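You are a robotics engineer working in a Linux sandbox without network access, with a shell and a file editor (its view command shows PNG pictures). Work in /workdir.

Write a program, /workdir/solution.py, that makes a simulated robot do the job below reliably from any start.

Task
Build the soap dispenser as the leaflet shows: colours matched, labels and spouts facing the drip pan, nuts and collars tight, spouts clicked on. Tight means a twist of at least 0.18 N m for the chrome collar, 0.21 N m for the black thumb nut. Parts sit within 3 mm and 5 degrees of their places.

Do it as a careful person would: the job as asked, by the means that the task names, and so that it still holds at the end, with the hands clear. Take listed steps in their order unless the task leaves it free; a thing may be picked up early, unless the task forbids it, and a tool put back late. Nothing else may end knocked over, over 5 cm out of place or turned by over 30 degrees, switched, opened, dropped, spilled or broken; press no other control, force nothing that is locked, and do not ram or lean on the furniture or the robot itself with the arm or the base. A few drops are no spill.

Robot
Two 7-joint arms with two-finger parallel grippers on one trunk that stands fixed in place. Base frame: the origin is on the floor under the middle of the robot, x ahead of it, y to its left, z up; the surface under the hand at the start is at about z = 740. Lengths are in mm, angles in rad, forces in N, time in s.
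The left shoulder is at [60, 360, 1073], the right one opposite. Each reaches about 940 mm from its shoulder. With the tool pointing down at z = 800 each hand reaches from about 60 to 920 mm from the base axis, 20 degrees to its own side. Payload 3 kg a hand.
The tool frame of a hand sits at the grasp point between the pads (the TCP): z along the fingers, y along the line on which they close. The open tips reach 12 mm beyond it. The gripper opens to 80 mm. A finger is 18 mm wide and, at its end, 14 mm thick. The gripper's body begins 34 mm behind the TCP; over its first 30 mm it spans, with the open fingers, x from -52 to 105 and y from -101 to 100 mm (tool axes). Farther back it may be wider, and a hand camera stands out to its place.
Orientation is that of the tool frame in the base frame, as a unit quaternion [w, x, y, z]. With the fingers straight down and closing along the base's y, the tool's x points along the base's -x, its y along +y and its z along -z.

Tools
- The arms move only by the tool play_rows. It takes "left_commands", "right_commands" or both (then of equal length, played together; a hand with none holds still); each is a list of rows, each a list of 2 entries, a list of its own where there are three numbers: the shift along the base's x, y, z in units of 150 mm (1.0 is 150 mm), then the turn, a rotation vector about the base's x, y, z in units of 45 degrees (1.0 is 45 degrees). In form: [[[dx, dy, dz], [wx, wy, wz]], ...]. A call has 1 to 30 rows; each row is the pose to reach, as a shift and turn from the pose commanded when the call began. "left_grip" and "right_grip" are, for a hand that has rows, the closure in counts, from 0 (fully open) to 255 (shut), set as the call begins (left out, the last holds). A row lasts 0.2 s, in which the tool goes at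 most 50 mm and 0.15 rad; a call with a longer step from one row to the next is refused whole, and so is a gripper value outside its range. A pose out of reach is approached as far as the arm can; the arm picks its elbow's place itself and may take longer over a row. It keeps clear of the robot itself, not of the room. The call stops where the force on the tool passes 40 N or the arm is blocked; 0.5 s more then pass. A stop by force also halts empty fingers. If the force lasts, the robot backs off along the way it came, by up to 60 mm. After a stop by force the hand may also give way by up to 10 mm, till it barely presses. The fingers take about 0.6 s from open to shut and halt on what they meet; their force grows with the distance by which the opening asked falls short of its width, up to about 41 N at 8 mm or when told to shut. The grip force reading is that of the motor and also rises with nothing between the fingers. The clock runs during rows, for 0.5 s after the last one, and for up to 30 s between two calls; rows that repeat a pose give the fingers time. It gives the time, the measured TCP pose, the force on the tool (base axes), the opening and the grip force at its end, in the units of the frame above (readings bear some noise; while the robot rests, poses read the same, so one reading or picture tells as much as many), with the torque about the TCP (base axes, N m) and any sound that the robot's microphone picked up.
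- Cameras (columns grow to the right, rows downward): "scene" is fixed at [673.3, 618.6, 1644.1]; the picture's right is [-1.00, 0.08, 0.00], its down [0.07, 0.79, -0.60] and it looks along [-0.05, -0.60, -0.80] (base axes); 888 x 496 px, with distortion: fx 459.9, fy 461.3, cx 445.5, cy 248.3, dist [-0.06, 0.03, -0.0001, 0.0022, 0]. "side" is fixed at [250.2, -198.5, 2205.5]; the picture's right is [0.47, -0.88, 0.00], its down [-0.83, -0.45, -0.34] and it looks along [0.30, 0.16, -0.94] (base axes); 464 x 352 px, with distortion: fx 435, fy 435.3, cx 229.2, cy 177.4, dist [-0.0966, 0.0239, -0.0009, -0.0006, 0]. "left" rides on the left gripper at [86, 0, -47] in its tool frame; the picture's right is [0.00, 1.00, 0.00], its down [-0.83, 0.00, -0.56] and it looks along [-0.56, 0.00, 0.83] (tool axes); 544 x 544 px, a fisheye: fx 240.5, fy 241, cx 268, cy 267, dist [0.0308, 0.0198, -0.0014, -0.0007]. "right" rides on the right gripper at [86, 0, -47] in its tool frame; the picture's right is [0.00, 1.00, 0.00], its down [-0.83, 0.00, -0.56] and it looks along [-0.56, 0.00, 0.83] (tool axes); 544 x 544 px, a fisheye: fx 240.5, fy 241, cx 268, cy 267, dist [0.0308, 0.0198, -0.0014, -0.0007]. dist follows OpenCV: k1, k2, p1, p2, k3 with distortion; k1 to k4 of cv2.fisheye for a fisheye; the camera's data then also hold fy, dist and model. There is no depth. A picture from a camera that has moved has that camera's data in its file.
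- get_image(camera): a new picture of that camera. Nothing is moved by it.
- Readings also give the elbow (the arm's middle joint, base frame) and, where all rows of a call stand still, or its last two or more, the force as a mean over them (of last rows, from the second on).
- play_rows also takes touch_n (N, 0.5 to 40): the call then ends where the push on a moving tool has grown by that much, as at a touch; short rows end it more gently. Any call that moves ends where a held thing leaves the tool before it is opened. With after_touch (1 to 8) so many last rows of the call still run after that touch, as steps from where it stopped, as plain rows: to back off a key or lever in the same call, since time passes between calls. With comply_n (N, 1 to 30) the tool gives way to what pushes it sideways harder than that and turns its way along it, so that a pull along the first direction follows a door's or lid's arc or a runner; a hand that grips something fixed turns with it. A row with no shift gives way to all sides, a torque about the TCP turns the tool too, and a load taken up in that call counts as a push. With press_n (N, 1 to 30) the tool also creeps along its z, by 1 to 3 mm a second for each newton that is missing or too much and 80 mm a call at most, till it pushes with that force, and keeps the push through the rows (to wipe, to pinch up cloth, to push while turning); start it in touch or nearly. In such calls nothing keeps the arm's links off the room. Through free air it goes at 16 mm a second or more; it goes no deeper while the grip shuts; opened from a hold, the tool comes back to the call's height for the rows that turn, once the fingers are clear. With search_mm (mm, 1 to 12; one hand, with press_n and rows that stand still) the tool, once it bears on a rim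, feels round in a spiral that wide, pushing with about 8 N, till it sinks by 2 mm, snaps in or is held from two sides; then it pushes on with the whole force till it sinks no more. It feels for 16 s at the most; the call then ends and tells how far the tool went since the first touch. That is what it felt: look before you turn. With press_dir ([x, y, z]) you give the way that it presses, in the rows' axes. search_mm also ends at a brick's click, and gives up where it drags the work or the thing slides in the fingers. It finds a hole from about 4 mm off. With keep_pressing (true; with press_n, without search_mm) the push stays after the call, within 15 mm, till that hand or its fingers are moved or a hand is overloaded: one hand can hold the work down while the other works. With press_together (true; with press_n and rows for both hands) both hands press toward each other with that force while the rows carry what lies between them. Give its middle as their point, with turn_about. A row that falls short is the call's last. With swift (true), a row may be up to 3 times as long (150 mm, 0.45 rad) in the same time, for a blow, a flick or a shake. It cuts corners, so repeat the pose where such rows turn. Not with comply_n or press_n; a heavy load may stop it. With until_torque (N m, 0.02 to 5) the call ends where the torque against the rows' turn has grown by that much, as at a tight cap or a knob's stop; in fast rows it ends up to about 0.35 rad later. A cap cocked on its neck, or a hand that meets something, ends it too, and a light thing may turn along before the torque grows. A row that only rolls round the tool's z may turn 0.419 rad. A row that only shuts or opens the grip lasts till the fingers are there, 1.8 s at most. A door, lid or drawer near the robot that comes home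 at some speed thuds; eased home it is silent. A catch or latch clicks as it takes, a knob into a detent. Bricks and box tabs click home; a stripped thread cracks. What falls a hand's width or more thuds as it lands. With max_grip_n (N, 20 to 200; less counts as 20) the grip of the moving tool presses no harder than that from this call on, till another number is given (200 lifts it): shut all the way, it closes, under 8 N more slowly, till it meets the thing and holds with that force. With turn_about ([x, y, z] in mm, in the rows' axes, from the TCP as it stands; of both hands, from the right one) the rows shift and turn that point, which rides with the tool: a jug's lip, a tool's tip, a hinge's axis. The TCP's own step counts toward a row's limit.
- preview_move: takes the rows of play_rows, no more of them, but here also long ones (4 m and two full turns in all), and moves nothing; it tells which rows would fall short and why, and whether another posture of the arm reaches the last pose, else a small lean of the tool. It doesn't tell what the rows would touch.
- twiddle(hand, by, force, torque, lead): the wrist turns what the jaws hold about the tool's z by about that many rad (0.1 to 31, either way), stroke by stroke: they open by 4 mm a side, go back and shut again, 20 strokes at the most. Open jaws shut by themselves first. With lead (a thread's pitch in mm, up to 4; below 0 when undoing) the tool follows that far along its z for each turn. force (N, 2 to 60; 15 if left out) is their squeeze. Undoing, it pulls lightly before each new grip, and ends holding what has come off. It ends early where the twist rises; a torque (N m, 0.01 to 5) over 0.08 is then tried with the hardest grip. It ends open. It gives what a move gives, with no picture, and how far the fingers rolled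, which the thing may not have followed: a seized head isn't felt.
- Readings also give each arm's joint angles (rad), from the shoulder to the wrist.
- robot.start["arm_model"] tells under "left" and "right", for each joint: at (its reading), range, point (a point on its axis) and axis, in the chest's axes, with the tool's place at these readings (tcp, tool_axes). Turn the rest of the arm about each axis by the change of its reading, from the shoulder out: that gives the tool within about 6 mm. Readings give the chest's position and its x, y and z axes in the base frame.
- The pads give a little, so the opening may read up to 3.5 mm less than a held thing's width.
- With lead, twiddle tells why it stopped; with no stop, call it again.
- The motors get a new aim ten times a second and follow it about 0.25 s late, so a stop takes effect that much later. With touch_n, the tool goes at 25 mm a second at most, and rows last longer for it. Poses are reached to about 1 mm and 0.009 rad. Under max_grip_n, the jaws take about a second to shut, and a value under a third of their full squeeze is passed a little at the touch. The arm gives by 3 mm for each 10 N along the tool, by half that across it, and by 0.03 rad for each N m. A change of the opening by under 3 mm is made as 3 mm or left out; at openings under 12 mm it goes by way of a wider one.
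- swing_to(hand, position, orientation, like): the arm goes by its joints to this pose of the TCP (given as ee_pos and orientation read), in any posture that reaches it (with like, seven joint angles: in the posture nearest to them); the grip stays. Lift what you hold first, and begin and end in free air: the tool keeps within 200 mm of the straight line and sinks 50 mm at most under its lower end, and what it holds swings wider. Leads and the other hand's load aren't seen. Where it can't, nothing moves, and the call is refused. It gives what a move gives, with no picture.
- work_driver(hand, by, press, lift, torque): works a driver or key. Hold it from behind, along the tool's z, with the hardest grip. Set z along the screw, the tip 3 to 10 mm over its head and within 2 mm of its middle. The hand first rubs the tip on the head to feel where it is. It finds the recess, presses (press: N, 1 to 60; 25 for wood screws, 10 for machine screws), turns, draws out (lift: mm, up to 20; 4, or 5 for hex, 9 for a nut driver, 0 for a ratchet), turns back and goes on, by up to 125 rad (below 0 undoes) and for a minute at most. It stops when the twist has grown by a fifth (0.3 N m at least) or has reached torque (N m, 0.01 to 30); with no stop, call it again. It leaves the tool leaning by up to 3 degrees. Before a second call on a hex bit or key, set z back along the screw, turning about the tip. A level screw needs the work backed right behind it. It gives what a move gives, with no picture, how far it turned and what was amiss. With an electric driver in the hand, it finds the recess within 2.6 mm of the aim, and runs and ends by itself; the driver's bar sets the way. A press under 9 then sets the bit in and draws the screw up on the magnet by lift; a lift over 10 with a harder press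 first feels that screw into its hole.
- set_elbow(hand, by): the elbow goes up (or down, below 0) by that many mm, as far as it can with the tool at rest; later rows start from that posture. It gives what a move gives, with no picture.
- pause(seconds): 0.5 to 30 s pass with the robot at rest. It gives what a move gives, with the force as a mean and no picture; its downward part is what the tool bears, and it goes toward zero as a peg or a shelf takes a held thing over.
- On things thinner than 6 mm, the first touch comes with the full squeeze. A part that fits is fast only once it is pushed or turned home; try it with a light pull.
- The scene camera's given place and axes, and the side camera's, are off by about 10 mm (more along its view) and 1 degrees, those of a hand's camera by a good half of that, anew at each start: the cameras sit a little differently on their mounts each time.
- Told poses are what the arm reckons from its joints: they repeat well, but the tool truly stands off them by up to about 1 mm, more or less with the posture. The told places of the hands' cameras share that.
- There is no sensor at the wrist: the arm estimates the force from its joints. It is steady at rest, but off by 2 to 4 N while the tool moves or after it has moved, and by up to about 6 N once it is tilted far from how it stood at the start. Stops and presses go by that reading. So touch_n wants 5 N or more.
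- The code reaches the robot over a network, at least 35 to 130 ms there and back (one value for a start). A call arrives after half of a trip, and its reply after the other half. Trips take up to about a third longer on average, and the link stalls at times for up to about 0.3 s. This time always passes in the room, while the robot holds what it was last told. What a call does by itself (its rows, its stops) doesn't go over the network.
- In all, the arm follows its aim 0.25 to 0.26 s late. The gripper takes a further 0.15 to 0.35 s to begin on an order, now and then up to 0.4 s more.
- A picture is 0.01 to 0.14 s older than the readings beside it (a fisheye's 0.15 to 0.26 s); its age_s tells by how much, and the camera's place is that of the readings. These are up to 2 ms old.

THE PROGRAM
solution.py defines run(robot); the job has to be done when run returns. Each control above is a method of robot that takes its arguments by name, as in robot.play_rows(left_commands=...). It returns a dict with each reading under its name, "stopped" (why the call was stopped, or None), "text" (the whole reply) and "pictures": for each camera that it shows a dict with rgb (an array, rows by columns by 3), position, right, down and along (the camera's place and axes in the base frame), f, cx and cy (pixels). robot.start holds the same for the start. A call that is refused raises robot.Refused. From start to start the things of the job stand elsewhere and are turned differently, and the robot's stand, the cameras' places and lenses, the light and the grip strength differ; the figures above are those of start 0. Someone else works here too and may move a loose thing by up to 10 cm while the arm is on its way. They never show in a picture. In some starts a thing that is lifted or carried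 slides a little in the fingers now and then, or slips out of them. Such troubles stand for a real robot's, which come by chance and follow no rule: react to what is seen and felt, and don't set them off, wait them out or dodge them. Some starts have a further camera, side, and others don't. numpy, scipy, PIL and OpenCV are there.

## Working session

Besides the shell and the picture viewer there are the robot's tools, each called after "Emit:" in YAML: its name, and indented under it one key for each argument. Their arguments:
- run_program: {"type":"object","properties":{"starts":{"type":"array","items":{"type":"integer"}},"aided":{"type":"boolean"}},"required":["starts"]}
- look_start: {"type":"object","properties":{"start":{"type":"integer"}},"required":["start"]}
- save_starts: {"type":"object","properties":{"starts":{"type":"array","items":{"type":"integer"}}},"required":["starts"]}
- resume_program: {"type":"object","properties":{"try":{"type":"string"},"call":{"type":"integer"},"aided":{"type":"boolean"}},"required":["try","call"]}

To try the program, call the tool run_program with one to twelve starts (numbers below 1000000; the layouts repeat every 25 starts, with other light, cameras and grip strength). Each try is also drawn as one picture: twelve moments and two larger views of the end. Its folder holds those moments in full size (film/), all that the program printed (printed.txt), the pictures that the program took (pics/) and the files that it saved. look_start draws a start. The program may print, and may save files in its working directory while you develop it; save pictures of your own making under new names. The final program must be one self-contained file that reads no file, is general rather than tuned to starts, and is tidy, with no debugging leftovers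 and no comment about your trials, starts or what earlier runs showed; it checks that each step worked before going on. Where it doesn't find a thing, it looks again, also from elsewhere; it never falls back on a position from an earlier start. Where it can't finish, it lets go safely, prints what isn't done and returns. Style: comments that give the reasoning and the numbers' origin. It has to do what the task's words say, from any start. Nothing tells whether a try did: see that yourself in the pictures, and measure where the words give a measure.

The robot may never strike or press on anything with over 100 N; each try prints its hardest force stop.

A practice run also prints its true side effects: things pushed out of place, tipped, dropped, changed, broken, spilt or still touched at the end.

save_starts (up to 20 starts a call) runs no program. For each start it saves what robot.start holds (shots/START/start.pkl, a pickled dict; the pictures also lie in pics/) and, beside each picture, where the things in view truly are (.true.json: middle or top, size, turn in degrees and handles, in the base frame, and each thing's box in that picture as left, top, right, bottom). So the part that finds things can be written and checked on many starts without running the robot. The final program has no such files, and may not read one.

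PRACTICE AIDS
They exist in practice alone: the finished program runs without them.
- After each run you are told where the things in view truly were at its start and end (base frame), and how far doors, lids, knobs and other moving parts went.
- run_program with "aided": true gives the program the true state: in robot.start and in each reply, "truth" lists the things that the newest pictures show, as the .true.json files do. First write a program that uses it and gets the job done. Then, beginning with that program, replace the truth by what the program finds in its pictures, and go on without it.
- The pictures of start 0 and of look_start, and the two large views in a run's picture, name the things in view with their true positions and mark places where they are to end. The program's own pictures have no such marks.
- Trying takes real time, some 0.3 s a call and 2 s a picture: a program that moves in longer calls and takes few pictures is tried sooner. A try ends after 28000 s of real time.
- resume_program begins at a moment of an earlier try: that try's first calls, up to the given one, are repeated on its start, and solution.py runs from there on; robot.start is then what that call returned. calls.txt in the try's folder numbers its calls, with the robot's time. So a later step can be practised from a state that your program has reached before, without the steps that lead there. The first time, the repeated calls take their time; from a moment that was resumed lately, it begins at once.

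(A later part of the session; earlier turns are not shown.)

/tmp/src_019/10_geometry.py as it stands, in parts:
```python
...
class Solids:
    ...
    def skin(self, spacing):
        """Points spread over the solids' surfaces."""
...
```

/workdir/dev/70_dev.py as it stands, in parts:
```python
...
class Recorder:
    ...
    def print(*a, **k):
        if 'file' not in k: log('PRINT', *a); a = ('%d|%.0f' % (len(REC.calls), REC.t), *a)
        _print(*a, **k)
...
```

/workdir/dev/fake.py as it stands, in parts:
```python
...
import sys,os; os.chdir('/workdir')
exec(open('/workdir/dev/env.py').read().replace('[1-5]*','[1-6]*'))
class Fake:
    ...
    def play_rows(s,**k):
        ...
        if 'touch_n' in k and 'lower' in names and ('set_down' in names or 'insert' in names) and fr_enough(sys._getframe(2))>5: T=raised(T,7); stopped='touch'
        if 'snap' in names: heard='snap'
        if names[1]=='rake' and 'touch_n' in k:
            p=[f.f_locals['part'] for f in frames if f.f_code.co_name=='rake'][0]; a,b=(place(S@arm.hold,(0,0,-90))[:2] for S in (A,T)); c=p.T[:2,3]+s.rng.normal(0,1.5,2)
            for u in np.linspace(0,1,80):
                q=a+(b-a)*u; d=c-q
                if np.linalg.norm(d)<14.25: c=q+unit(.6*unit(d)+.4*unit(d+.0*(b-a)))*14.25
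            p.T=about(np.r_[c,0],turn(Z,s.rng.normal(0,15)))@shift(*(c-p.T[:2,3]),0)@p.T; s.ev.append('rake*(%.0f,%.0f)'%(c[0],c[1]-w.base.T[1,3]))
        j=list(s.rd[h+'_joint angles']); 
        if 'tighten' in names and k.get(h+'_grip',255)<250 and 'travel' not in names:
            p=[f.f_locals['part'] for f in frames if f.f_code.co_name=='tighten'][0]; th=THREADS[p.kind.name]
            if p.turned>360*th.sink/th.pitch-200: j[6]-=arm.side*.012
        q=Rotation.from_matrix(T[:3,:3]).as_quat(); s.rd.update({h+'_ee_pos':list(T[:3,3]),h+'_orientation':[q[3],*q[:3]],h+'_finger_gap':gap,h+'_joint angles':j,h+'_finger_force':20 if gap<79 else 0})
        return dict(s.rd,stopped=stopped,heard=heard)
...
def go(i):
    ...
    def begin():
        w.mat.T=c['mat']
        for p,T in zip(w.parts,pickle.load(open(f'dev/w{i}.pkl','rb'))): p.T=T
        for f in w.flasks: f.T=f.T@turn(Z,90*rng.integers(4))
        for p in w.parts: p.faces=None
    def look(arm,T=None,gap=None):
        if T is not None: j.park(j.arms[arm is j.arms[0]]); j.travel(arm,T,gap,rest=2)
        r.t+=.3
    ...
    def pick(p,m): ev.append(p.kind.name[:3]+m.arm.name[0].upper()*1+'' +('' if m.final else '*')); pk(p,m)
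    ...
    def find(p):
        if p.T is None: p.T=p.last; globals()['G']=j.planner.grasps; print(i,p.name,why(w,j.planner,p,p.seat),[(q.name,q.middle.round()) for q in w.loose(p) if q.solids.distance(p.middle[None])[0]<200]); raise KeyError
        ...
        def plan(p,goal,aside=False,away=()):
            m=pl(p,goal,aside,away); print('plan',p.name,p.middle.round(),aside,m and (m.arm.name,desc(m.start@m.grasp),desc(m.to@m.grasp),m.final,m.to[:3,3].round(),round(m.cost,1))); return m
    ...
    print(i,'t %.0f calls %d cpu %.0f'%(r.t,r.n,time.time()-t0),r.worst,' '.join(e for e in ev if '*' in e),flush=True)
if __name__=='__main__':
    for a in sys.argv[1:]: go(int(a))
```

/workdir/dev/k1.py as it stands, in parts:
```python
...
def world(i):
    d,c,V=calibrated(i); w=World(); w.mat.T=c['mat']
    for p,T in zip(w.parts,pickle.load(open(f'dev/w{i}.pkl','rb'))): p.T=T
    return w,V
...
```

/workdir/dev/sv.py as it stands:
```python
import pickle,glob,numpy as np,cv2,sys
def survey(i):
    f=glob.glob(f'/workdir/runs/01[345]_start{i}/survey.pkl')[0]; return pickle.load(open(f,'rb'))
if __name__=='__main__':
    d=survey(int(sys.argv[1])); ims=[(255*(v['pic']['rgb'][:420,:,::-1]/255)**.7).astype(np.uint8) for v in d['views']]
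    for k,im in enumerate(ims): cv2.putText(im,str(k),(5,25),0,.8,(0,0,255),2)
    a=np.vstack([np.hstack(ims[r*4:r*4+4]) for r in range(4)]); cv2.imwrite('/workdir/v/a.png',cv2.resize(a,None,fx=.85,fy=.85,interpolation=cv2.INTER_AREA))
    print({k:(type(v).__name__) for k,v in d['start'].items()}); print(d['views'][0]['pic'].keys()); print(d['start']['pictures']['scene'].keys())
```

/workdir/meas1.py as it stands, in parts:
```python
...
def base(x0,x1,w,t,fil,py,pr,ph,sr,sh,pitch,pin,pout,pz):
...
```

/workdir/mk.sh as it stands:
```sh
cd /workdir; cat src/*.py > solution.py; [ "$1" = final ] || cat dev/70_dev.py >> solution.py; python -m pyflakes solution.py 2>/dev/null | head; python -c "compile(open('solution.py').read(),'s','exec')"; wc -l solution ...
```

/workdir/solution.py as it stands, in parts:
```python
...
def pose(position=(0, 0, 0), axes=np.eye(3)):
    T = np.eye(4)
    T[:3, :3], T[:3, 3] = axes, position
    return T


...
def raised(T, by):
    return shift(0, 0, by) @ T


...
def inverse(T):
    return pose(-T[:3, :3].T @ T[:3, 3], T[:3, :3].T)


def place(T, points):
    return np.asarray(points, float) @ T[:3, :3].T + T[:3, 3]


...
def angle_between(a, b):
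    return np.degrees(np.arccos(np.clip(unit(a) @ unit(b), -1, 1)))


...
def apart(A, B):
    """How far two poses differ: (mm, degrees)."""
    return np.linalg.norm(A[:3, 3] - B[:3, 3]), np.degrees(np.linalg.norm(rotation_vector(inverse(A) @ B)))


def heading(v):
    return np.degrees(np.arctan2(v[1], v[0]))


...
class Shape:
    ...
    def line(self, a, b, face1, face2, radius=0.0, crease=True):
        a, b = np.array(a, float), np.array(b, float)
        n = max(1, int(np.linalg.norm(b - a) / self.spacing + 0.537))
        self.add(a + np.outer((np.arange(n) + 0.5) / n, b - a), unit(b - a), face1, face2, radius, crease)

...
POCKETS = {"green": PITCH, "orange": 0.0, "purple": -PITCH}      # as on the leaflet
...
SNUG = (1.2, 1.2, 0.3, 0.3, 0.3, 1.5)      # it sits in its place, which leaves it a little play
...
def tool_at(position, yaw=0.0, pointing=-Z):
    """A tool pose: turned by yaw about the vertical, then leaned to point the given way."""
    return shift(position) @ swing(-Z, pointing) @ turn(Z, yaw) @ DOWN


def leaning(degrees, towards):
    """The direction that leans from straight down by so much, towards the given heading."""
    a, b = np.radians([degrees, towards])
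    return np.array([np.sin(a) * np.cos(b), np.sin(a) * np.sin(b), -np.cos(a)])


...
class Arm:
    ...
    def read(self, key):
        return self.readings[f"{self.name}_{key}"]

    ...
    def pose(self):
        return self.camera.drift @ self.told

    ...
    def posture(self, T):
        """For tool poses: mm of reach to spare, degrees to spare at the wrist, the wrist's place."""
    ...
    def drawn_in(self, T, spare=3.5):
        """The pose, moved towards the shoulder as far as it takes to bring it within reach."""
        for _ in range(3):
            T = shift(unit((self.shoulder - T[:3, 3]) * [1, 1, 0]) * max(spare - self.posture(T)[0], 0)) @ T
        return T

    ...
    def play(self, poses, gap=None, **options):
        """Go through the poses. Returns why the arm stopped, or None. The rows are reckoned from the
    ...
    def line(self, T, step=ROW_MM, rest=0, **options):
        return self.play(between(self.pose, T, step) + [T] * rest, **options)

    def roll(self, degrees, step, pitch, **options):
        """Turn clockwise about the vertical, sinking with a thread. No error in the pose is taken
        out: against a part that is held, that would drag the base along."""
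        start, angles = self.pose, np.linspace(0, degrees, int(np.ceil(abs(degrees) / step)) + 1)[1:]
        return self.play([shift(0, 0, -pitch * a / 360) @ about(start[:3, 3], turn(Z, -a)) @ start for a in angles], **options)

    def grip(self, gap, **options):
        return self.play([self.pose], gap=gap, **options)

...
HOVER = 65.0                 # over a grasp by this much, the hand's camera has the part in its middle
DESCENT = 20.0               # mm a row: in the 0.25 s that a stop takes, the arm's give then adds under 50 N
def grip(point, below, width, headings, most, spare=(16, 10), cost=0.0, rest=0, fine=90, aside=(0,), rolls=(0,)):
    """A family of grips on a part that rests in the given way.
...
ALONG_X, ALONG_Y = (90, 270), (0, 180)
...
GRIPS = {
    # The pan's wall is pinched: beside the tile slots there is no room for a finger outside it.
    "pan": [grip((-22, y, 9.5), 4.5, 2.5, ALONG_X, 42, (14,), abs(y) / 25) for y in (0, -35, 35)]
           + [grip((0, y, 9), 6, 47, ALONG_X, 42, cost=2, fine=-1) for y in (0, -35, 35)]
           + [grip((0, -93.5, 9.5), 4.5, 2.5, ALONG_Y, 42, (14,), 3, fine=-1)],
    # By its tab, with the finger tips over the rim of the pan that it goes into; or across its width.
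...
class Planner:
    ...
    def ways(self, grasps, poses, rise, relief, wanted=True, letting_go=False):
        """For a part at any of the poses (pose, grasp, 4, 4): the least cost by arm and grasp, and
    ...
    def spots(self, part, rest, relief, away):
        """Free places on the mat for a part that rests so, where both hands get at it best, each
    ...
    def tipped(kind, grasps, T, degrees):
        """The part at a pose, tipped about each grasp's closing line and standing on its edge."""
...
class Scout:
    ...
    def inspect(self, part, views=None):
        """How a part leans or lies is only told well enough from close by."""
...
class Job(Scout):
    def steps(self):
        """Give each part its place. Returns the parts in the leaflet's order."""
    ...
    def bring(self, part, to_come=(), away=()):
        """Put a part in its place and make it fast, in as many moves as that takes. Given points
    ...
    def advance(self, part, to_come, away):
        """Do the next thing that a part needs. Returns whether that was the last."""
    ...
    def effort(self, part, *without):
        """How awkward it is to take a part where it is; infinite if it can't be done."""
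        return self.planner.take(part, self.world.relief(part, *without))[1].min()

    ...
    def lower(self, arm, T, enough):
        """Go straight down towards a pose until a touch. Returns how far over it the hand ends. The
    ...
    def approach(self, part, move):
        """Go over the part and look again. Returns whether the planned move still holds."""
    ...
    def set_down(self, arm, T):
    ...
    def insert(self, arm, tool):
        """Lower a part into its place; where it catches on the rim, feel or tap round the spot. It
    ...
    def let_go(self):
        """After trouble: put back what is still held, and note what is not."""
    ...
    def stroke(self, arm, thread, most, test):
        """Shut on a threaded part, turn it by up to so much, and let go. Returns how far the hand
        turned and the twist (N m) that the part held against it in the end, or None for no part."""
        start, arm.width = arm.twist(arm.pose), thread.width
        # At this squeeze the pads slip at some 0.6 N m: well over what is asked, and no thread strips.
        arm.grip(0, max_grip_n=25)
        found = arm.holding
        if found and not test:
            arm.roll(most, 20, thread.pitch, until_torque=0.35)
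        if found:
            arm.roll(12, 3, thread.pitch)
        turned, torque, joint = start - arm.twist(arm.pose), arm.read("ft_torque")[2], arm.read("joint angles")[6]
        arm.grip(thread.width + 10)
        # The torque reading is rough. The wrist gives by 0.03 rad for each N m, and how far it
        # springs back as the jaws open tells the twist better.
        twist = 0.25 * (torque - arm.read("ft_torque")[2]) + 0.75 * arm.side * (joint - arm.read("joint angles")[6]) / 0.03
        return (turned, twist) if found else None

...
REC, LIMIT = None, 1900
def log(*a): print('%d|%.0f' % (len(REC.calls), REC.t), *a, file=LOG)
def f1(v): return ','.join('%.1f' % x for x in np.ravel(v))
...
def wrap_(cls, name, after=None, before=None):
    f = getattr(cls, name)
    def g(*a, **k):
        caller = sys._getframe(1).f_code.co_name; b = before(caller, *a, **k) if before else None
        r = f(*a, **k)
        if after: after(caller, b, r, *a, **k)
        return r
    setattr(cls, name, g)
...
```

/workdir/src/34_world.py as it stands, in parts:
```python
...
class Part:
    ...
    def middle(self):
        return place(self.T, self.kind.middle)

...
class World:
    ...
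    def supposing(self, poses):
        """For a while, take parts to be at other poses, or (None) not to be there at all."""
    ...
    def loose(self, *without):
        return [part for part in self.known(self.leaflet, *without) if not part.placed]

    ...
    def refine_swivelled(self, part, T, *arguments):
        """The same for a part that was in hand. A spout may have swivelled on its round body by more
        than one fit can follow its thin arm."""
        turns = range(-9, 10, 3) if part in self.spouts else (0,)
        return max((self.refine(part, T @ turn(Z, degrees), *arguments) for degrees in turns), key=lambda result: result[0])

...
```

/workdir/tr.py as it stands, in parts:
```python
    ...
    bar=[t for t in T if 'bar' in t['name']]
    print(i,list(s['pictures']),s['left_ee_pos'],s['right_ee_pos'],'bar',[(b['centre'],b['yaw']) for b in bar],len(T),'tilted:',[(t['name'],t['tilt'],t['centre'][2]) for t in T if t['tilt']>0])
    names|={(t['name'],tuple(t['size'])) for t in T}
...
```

```bash
cd /workdir && cat > /tmp/e3.py <<'EOF'
import sys; sys.path.insert(0,'dev'); from sub import sub
sub(50, '''           + [grip((0, -36, 2.5), below, 46, ALONG_Y, 28, (12,), 3, fine=-1) for below in (2.1, 5.5)],
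''', '''           + [grip((0, -36, 2.5), below, 46, ALONG_Y, 28, (12,), 3, fine=-1) for below in (2.1, 5.5)]
           + [grip((0, -115, 2.5), 2.1, 60, ALONG_Y, 28, (12,), 5, fine=-1)],
''')
sub(50, "only fingers through two of its holes can lean", "only fingers in its holes can lean")
EOF
python /tmp/e3.py; cat > dev/75_exp.py <<'EOF'

# ---- experiments
KEYS = {581.1: 0, 467.4: 1, 490.9: 2, 548.8: 3, 600.2: 4, 527.4: 5, 588.0: 6, 602.7: 7, 528.1: 8, 563.7: 9, 517.1: 10, 521.8: 11, 634.8: 12, 627.7: 13, 581.8: 14, 508.7: 15, 543.7: 16, 575.4: 17, 559.2: 18, 567.3: 19, 530.0: 20, 564.2: 21, 530.5: 22, 576.2: 23, 523.4: 24}
_build, _steps, _take = Job.build, Job.steps, Planner.take
def only(test): Job.steps = lambda j: [p for p in _steps(j) if test(p)]
def tr(p):
    t = [t for t in REC.truth if p.kind.name in t['name'] and (p.tone not in POCKETS or p.tone in t['name'])]
    return 'truth ' + (f1(t[0]['centre']) + ' ' + str({k: v for k, v in t[0].items() if k not in ('centre', 'name', 'box', 'boxes')})[:130] if t else '-')
LEANS = [0, 90]
def take(P, part, relief):
    g, cost, start = _take(P, part, relief)
    if part.kind.name == 'spout' and part.T[2, 2] < .75:
        lean = np.degrees(np.arccos(np.clip(-(start @ g.T)[..., 2, 2], -1, 1)))
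        cost = np.where((g.width > 60) & ((lean < LEANS[0]) | (lean > LEANS[1])), np.inf, cost)
    return g, cost, start
def lay(j, part, r, rng):
    P, w, kind = j.planner, j.world, part.kind
    relief = w.relief(part); grasps, take, start = _take(P, part, relief); best = (np.inf,)
    for T, crowded in P.spots(part, kind.rests[r], relief, ()):
        for tip in (0, -12, 12, -24, 24, -34, 34):
            cost, at = P.ways(grasps, np.array([P.tipped(kind, grasps, T, tip)]), HOVER, relief, np.isfinite(take), True)
            total = take + cost + crowded + 2 * rng.random(); a, g = np.unravel_index(total.argmin(), total.shape)
            if total[a, g] < best[0]: best = total[a, g], types.SimpleNamespace(arm=j.arms[a], start=start[a, g], grasp=grasps.T[g], width=grasps.width[g], opening=grasps.opening[g], to=at[a, g], final=False)
    if len(best) == 1: log('LAY none'); return j.advance(part, (), [part.middle])
    move = best[1]
    if j.approach(part, move): j.pick(part, move); j.set_down(move.arm, move.to)
def lying(j, n):
    w, rng = j.world, np.random.default_rng(n); Planner.take = take
    GRIPS['spout'] += [grip((-22.9, y, 15), 3.2, 69.3, ALONG_X, 49, (10.7,), rest=rest, fine=-1, inward=5.5, cost=.01) for rest, y in ((1, -4.8), (2, 4.8))]
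    j.begin(); w.base.placed = True; j.steps()
    part = min(w.spouts, key=lambda p: j.effort(p)); k = n; j.bring(part, away=[part.middle])
    def a_pick(c, b, r, j, p, m): log('EXP picked', 'gap %.1f' % m.arm.gap)
    def b_pick(c, j, p, m): log('EXP pick from t%.0f w%.0f lean %.0f cam %s > lean %.0f t%.0f' % (angle_between(p.T[:3, 2], Z), m.width, angle_between((m.start @ m.grasp)[:3, 2], -Z), 'low' if (m.start @ m.grasp)[2, 0] < 0 else 'high', angle_between((m.to @ m.grasp)[:3, 2], -Z), angle_between(m.to[:3, 2], Z)))
    wrap_(Job, 'pick', a_pick, b_pick)
    while REC.t < LIMIT - 100:
        try:
            j.find(part); j.inspect(part); log('EXP state t%.0f' % angle_between(part.T[:3, 2], Z), f1(part.middle), tr(part))
            if part.upright:
                k += 1; LEANS[:] = ((0, 24), (24, 32), (0, 24), (38, 90))[k % 4]; part.misses = []; lay(j, part, 1 + k // 4 % 2, rng)
            elif k % 5 == 0 and abs(part.T[2, 2]) < .3: k += 1; lay(j, part, 3, rng)
            else:
                if not j.planner.plan(part, part.seat, True): log('EXP no plan', LEANS); LEANS[:] = 0, 90
                j.advance(part, (), ())
        except (Trouble, j.robot.Refused) as t: log('EXP trouble', t); j.let_go()
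def snapped(j, n):
    w = j.world; f = w.flasks[1]; only(lambda p: p is f or p.host is f); _build(j)
    part = w.spouts[1]; aim = tool_at(place(part.seat, (0, 0, 14))); arm = max(j.arms, key=lambda arm: arm.posture(aim)[0])
    j.look(arm, raised(aim, 50), 40); log('EXP before', tr(part))
    for deg in (10, -20, 6):
        j.lower(arm, aim, 1.5); arm.width = 23.5; arm.grip(0, max_grip_n=30); s = arm.roll(deg, 2, 0, until_torque=.15)
        log('EXP rolled', deg, s, arm.read('ft_torque'), heading((arm.pose @ inverse(aim))[:3, 0])); arm.grip(40); arm.line(raised(aim, 50), DESCENT, rest=2); v = j.look(arm)
        e, T = w.refine_swivelled(part, part.seat, [v], SNUG); log('EXP after e%.2f yaw %.1f' % (e, heading(T[:3, 0])), tr(part), tr(f))
    for spare in (8, 4, 3, 2, 1, 0, -1, -2):
        arm = j.arms[1]; T = arm.drawn_in(tool_at((1100, w.mat.T[1, 3] - 36, 960), 0, leaning(28, 0)), spare); T = arm.drawn_in(T, spare)
        if spare == 8: j.look(arm, T)
        else: s = arm.play([T] * 2); log('EXP reach', spare, '%.1f' % arm.posture(T)[0], f1(arm.pose[:3, 3] - T[:3, 3]), '%.1f' % apart(T, arm.pose)[1], arm.read('joint angles'), s)
def build(j):
    global LIMIT
    n = KEYS[j.robot.start['left_ee_pos'][0]]
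    if n in (1, 2, 3, 4, 5, 6, 19, 20): LIMIT = 1300; return lying(j, n)
    if n in (16, 17): return snapped(j, n)
    if n in (10, 13): GRIPS['bar'] = [g for g in GRIPS['bar'] if g.width != 46]; only(lambda p: p.kind.name == 'bar')
    _build(j)
Job.build = build
EOF
bash mk.sh && cat dev/75_exp.py >> solution.py && python -c "compile(open('solution.py').read(),'s','exec')" && (export OMP_NUM_THREADS=1; python dev/fake.py 3 7 9 > v/o1.txt 2>&1 & python dev/fake.py 10 14 24 > v/o2.txt 2>&1; wait; cat v/o1.txt v/o2.txt)
```

```text
2416 solution.py
bar: no hand can get at it
3 bar  take ok put ok
 []
3 t 111 calls 58 cpu 8 (9.2, 30, ['fit_in', 'advance']) 
7 t 975 calls 477 cpu 57 (7.7, 355, ['approach', 'advance']) barR* flaL* flaR* flaL* nutL* spoR*
9 t 946 calls 457 cpu 37 (9.2, 31, ['fit_in', 'advance']) barR* nutL* spoR* spoR*
10 t 974 calls 482 cpu 41 (9.2, 31, ['fit_in', 'advance']) barR* flaL* nutL* nutL* colR* spoR* spoR*
bar: no hand can get at it
14 bar  take ok put ok
 [('purple flask', array([865., 133., 804.]))]
14 t 136 calls 69 cpu 12 (8.6, 52, ['fit_in', 'advance']) flaL*
24 t 925 calls 453 cpu 35 (9.2, 31, ['fit_in', 'advance']) barR* spoR* nutL* colL*
```

```bash
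cd /workdir && V=1 python dev/fake.py 3 | tail -8; diff /tmp/src_019/50_plan.py src/50_plan.py | grep '^[<>]' | cut -c1-170
```

```text
plan green tile [627. 285. 762.] False ('left', '21', '21', np.True_, array([749.,  12., 760.]), np.float64(6.0))
plan orange tile [627. 145. 762.] False ('left', '21', '21', np.True_, array([749., -60., 760.]), np.float64(5.9))
plan purple tile [627. 215. 762.] False ('right', '21', '21', np.True_, array([ 749., -132.,  760.]), np.float64(4.4))
plan bar [871. -60. 762.] 1 None
bar: no hand can get at it
3 bar  take ok put ok
 []
3 t 111 calls 58 cpu 8 (9.2, 30, ['fit_in', 'advance']) 
< def grip(point, below, width, headings, most, spare=(16, 10), cost=0.0, rest=0, fine=90, aside=(0,), rolls=(0,)):
> def grip(point, below, width, headings, most, spare=(16, 10), cost=0.0, rest=0, fine=90, inward=9, aside=(0,), rolls=(0,)):
< ACROSS_ARM = (0, 20, 40, 140, 160, 180, 200, 220, 320, 340)
> ACROSS_ARM = (0, 20, 160, 180, 200, 340)
> ASKEW = (40, 140, 220, 320)                # a pad then pushes the spout's arm round by some degrees
<     # Where it lies at the start, only fingers through two of its holes can lean far enough to reach it.
>     # Where it lies at the start, only fingers in its holes can lean far enough to reach it.
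<            + [grip((0, -36, 2.5), below, 46, ALONG_Y, 28, (12,), 3, fine=-1) for below in (2.1, 5.5)],
>            + [grip((0, -36, 2.5), below, 46, ALONG_Y, 28, (12,), 3, fine=-1) for below in (2.1, 5.5)]
>            + [grip((0, -115, 2.5), 2.1, 60, ALONG_Y, 28, (12,), 5, fine=-1)],
<     "spout": [grip((0, 0, 14), 7, 23.5, ACROSS_ARM, 42, fine=28)]
<              + [grip((-22.9, 0, 15), 6.3, 69.3, ALONG_X, 49, (10.7,), rest=rest, fine=-1) for rest in (1, 2, 3)]
>     "spout": [grip((0, 0, 14), 7, 23.5, ACROSS_ARM, 42, fine=28), grip((0, 0, 14), 7, 23.5, ASKEW, 42, cost=1, fine=-1)]
>              + [grip((-22.9, y, 15), below, 69.3, ALONG_X, 28, (10.7,), rest=rest, fine=-1, inward=5.5)
>                 for rest, y, below in ((1, -4.8, 3.2), (2, 4.8, 3.2), (3, 0, 7))]
<              + [grip((0, 0, 18), 5, 23.5, ACROSS_ARM, 56, (9,), **CORNER),
>              + [grip((0, 0, 18), 5, 23.5, ACROSS_ARM + ASKEW, 56, (9,), **CORNER),
<                 inward = -9 * side * np.cos(np.radians(2 * lean))
>                 inward = -g.inward * side * np.cos(np.radians(2 * lean))
```

```bash
cd /workdir && cat > /tmp/t.py <<'EOF'
import sys,os; os.chdir('/workdir')
s=open('dev/fake.py').read(); exec(s[:s.index("if __name__")].replace("exec(open('/workdir/dev/env.py').read().replace('[1-5]*','[1-6]*'))","exec(open('/workdir/dev/env.py').read().replace('[1-5]*','[1-6]*').replace('/workdir/src',sys.argv[1]))"))
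_sp=Planner.spots
def spots(P,part,rest,relief,away):
    r=_sp(P,part,rest,relief,away)
    if part.kind.name=='bar': print('spots',[(T[:2,3].round().tolist(),round(heading(T[:3,0])),round(c,1)) for T,c in r])
    return r
Planner.spots=spots
_b=Job.bring
def bring(j,p,*a,**k):
    if p.kind.name=='flask': raise KeyError
    if p.kind.name=='bar': print([(q.name,q.middle[:2].round().tolist()) for q in j.world.loose()])
    return _b(j,p,*a,**k)
_m=Job.make_room
def mr(j,t): _m(j,t); raise KeyError
Job.make_room=mr
go(int(sys.argv[2]))
EOF
python /tmp/t.py /tmp/src_019 3 2>&1 | cut -c1-600; python /tmp/t.py /workdir/src 3 2>&1 | cut -c1-600
```

```text
spots []
spots []
spots []
bar: no hand can get at it
3 bar  take ok put ok
 []
3 t 112 calls 58 cpu 8 (9.2, 30, ['fit_in', 'advance']) 
spots []
spots []
spots []
bar: no hand can get at it
3 bar  take ok put ok
 []
3 t 111 calls 58 cpu 8 (9.2, 30, ['fit_in', 'advance']) 
```

```bash
cd /workdir && cat > /tmp/e4.py <<'EOF'
import sys; sys.path.insert(0,'dev'); from sub import sub
sub(60, '''        near = [other for other in sorted(gaps, key=gaps.get)[:5] if gaps[other] < 125]
        options = []
        for group in [[other] for other in near] + [near[:k] for k in range(2, len(near) + 1)]:
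            with self.world.supposing(dict.fromkeys(group)):
                if freed := self.planner.plan(part, part.seat, aside, away):
                    options.append((freed.cost + Planner.STAGE * len(group), freed.to, group))
        for _, to, group in sorted(options, key=lambda option: option[0]):
            needed = np.concatenate([place(T, part.kind.skin[::len(part.kind.skin) // 20]) for T in (part.T, to)])
            for other in group:
                if self.planner.plan(other, other.seat, True, needed):
                    self.bring(other, away=needed)
                    return None
''', '''        near = [other for other in sorted(gaps, key=gaps.get)[:5] if gaps[other] < 125]
        # First its neighbours, alone or together; then what may take up the room to set it down in.
        for groups in ([[other] for other in near] + [near[:k] for k in range(2, len(near) + 1)],
                       [[other] for other in gaps if other not in near]):
            options = []
            for group in groups:
                with self.world.supposing(dict.fromkeys(group)):
                    if freed := self.planner.plan(part, part.seat, aside, away):
                        options.append((freed.cost + Planner.STAGE * len(group), freed.to, group))
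            for _, to, group in sorted(options, key=lambda option: option[0]):
                needed = np.concatenate([place(T, part.kind.skin[::len(part.kind.skin) // 20]) for T in (part.T, to)])
                for other in group:
                    if self.planner.plan(other, other.seat, True, needed):
                        self.bring(other, away=needed)
                        return None
''')
EOF
python /tmp/e4.py; export OMP_NUM_THREADS=1; V=1 python dev/fake.py 3 > v/o1.txt 2>&1 & V=1 python dev/fake.py 14 > v/o2.txt 2>&1; wait; grep -v "None$" v/o1.txt | sed -n '6,10p;$p' | cut -c1-200;  grep -v "None$" v/o2.txt | sed -n '6,11p;$p' | cut -c1-200
```

```text
plan bar [871. -60. 762.] 1 ('right', '21', '21', False, array([ 635., -254.,  748.]), np.float64(17.7))
plan bar [871. -60. 762.] 1 ('right', '21', '21', False, array([699., 178., 748.]), np.float64(21.5))
plan orange spout [ 623. -155.  760.] True ('right', '0', '0', False, array([646.,  70., 748.]), np.float64(6.4))
plan orange spout [ 623. -155.  760.] 40 ('right', '0', '0', False, array([646.,  70., 748.]), np.float64(6.4))
plan bar [871. -60. 762.] 1 ('right', '21', '21', False, array([ 635., -238.,  748.]), np.float64(17.7))
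3 t 935 calls 462 cpu 49 (5.4, 441, ['approach', 'advance']) spoR* barR* flaL* nutL* colL*
plan green tile [628. 285. 762.] False ('left', '21', '21', np.True_, array([748.,  12., 760.]), np.float64(4.5))
plan green tile [628. 285. 762.] False ('left', '21', '21', np.True_, array([748.,  12., 760.]), np.float64(4.5))
plan green tile [628. 285. 762.] False ('left', '21', '21', np.True_, array([748.,  12., 760.]), np.float64(4.5))
plan green flask [609. 367. 795.] True ('left', '0', '0', False, array([ 635., -109.,  748.]), np.float64(7.4))
plan green flask [609. 367. 795.] 42 ('left', '0', '0', False, array([ 635., -109.,  748.]), np.float64(7.4))
plan green tile [628. 285. 762.] False ('left', '21', '21', np.True_, array([748.,  12., 760.]), np.float64(6.0))
14 t 972 calls 474 cpu 57 (8.6, 52, ['fit_in', 'advance']) flaL* flaR* barR* spoR* flaL* colL*
```

```bash
cd /workdir && bash mk.sh && cat dev/75_exp.py >> solution.py
```

```text
2419 solution.py
```

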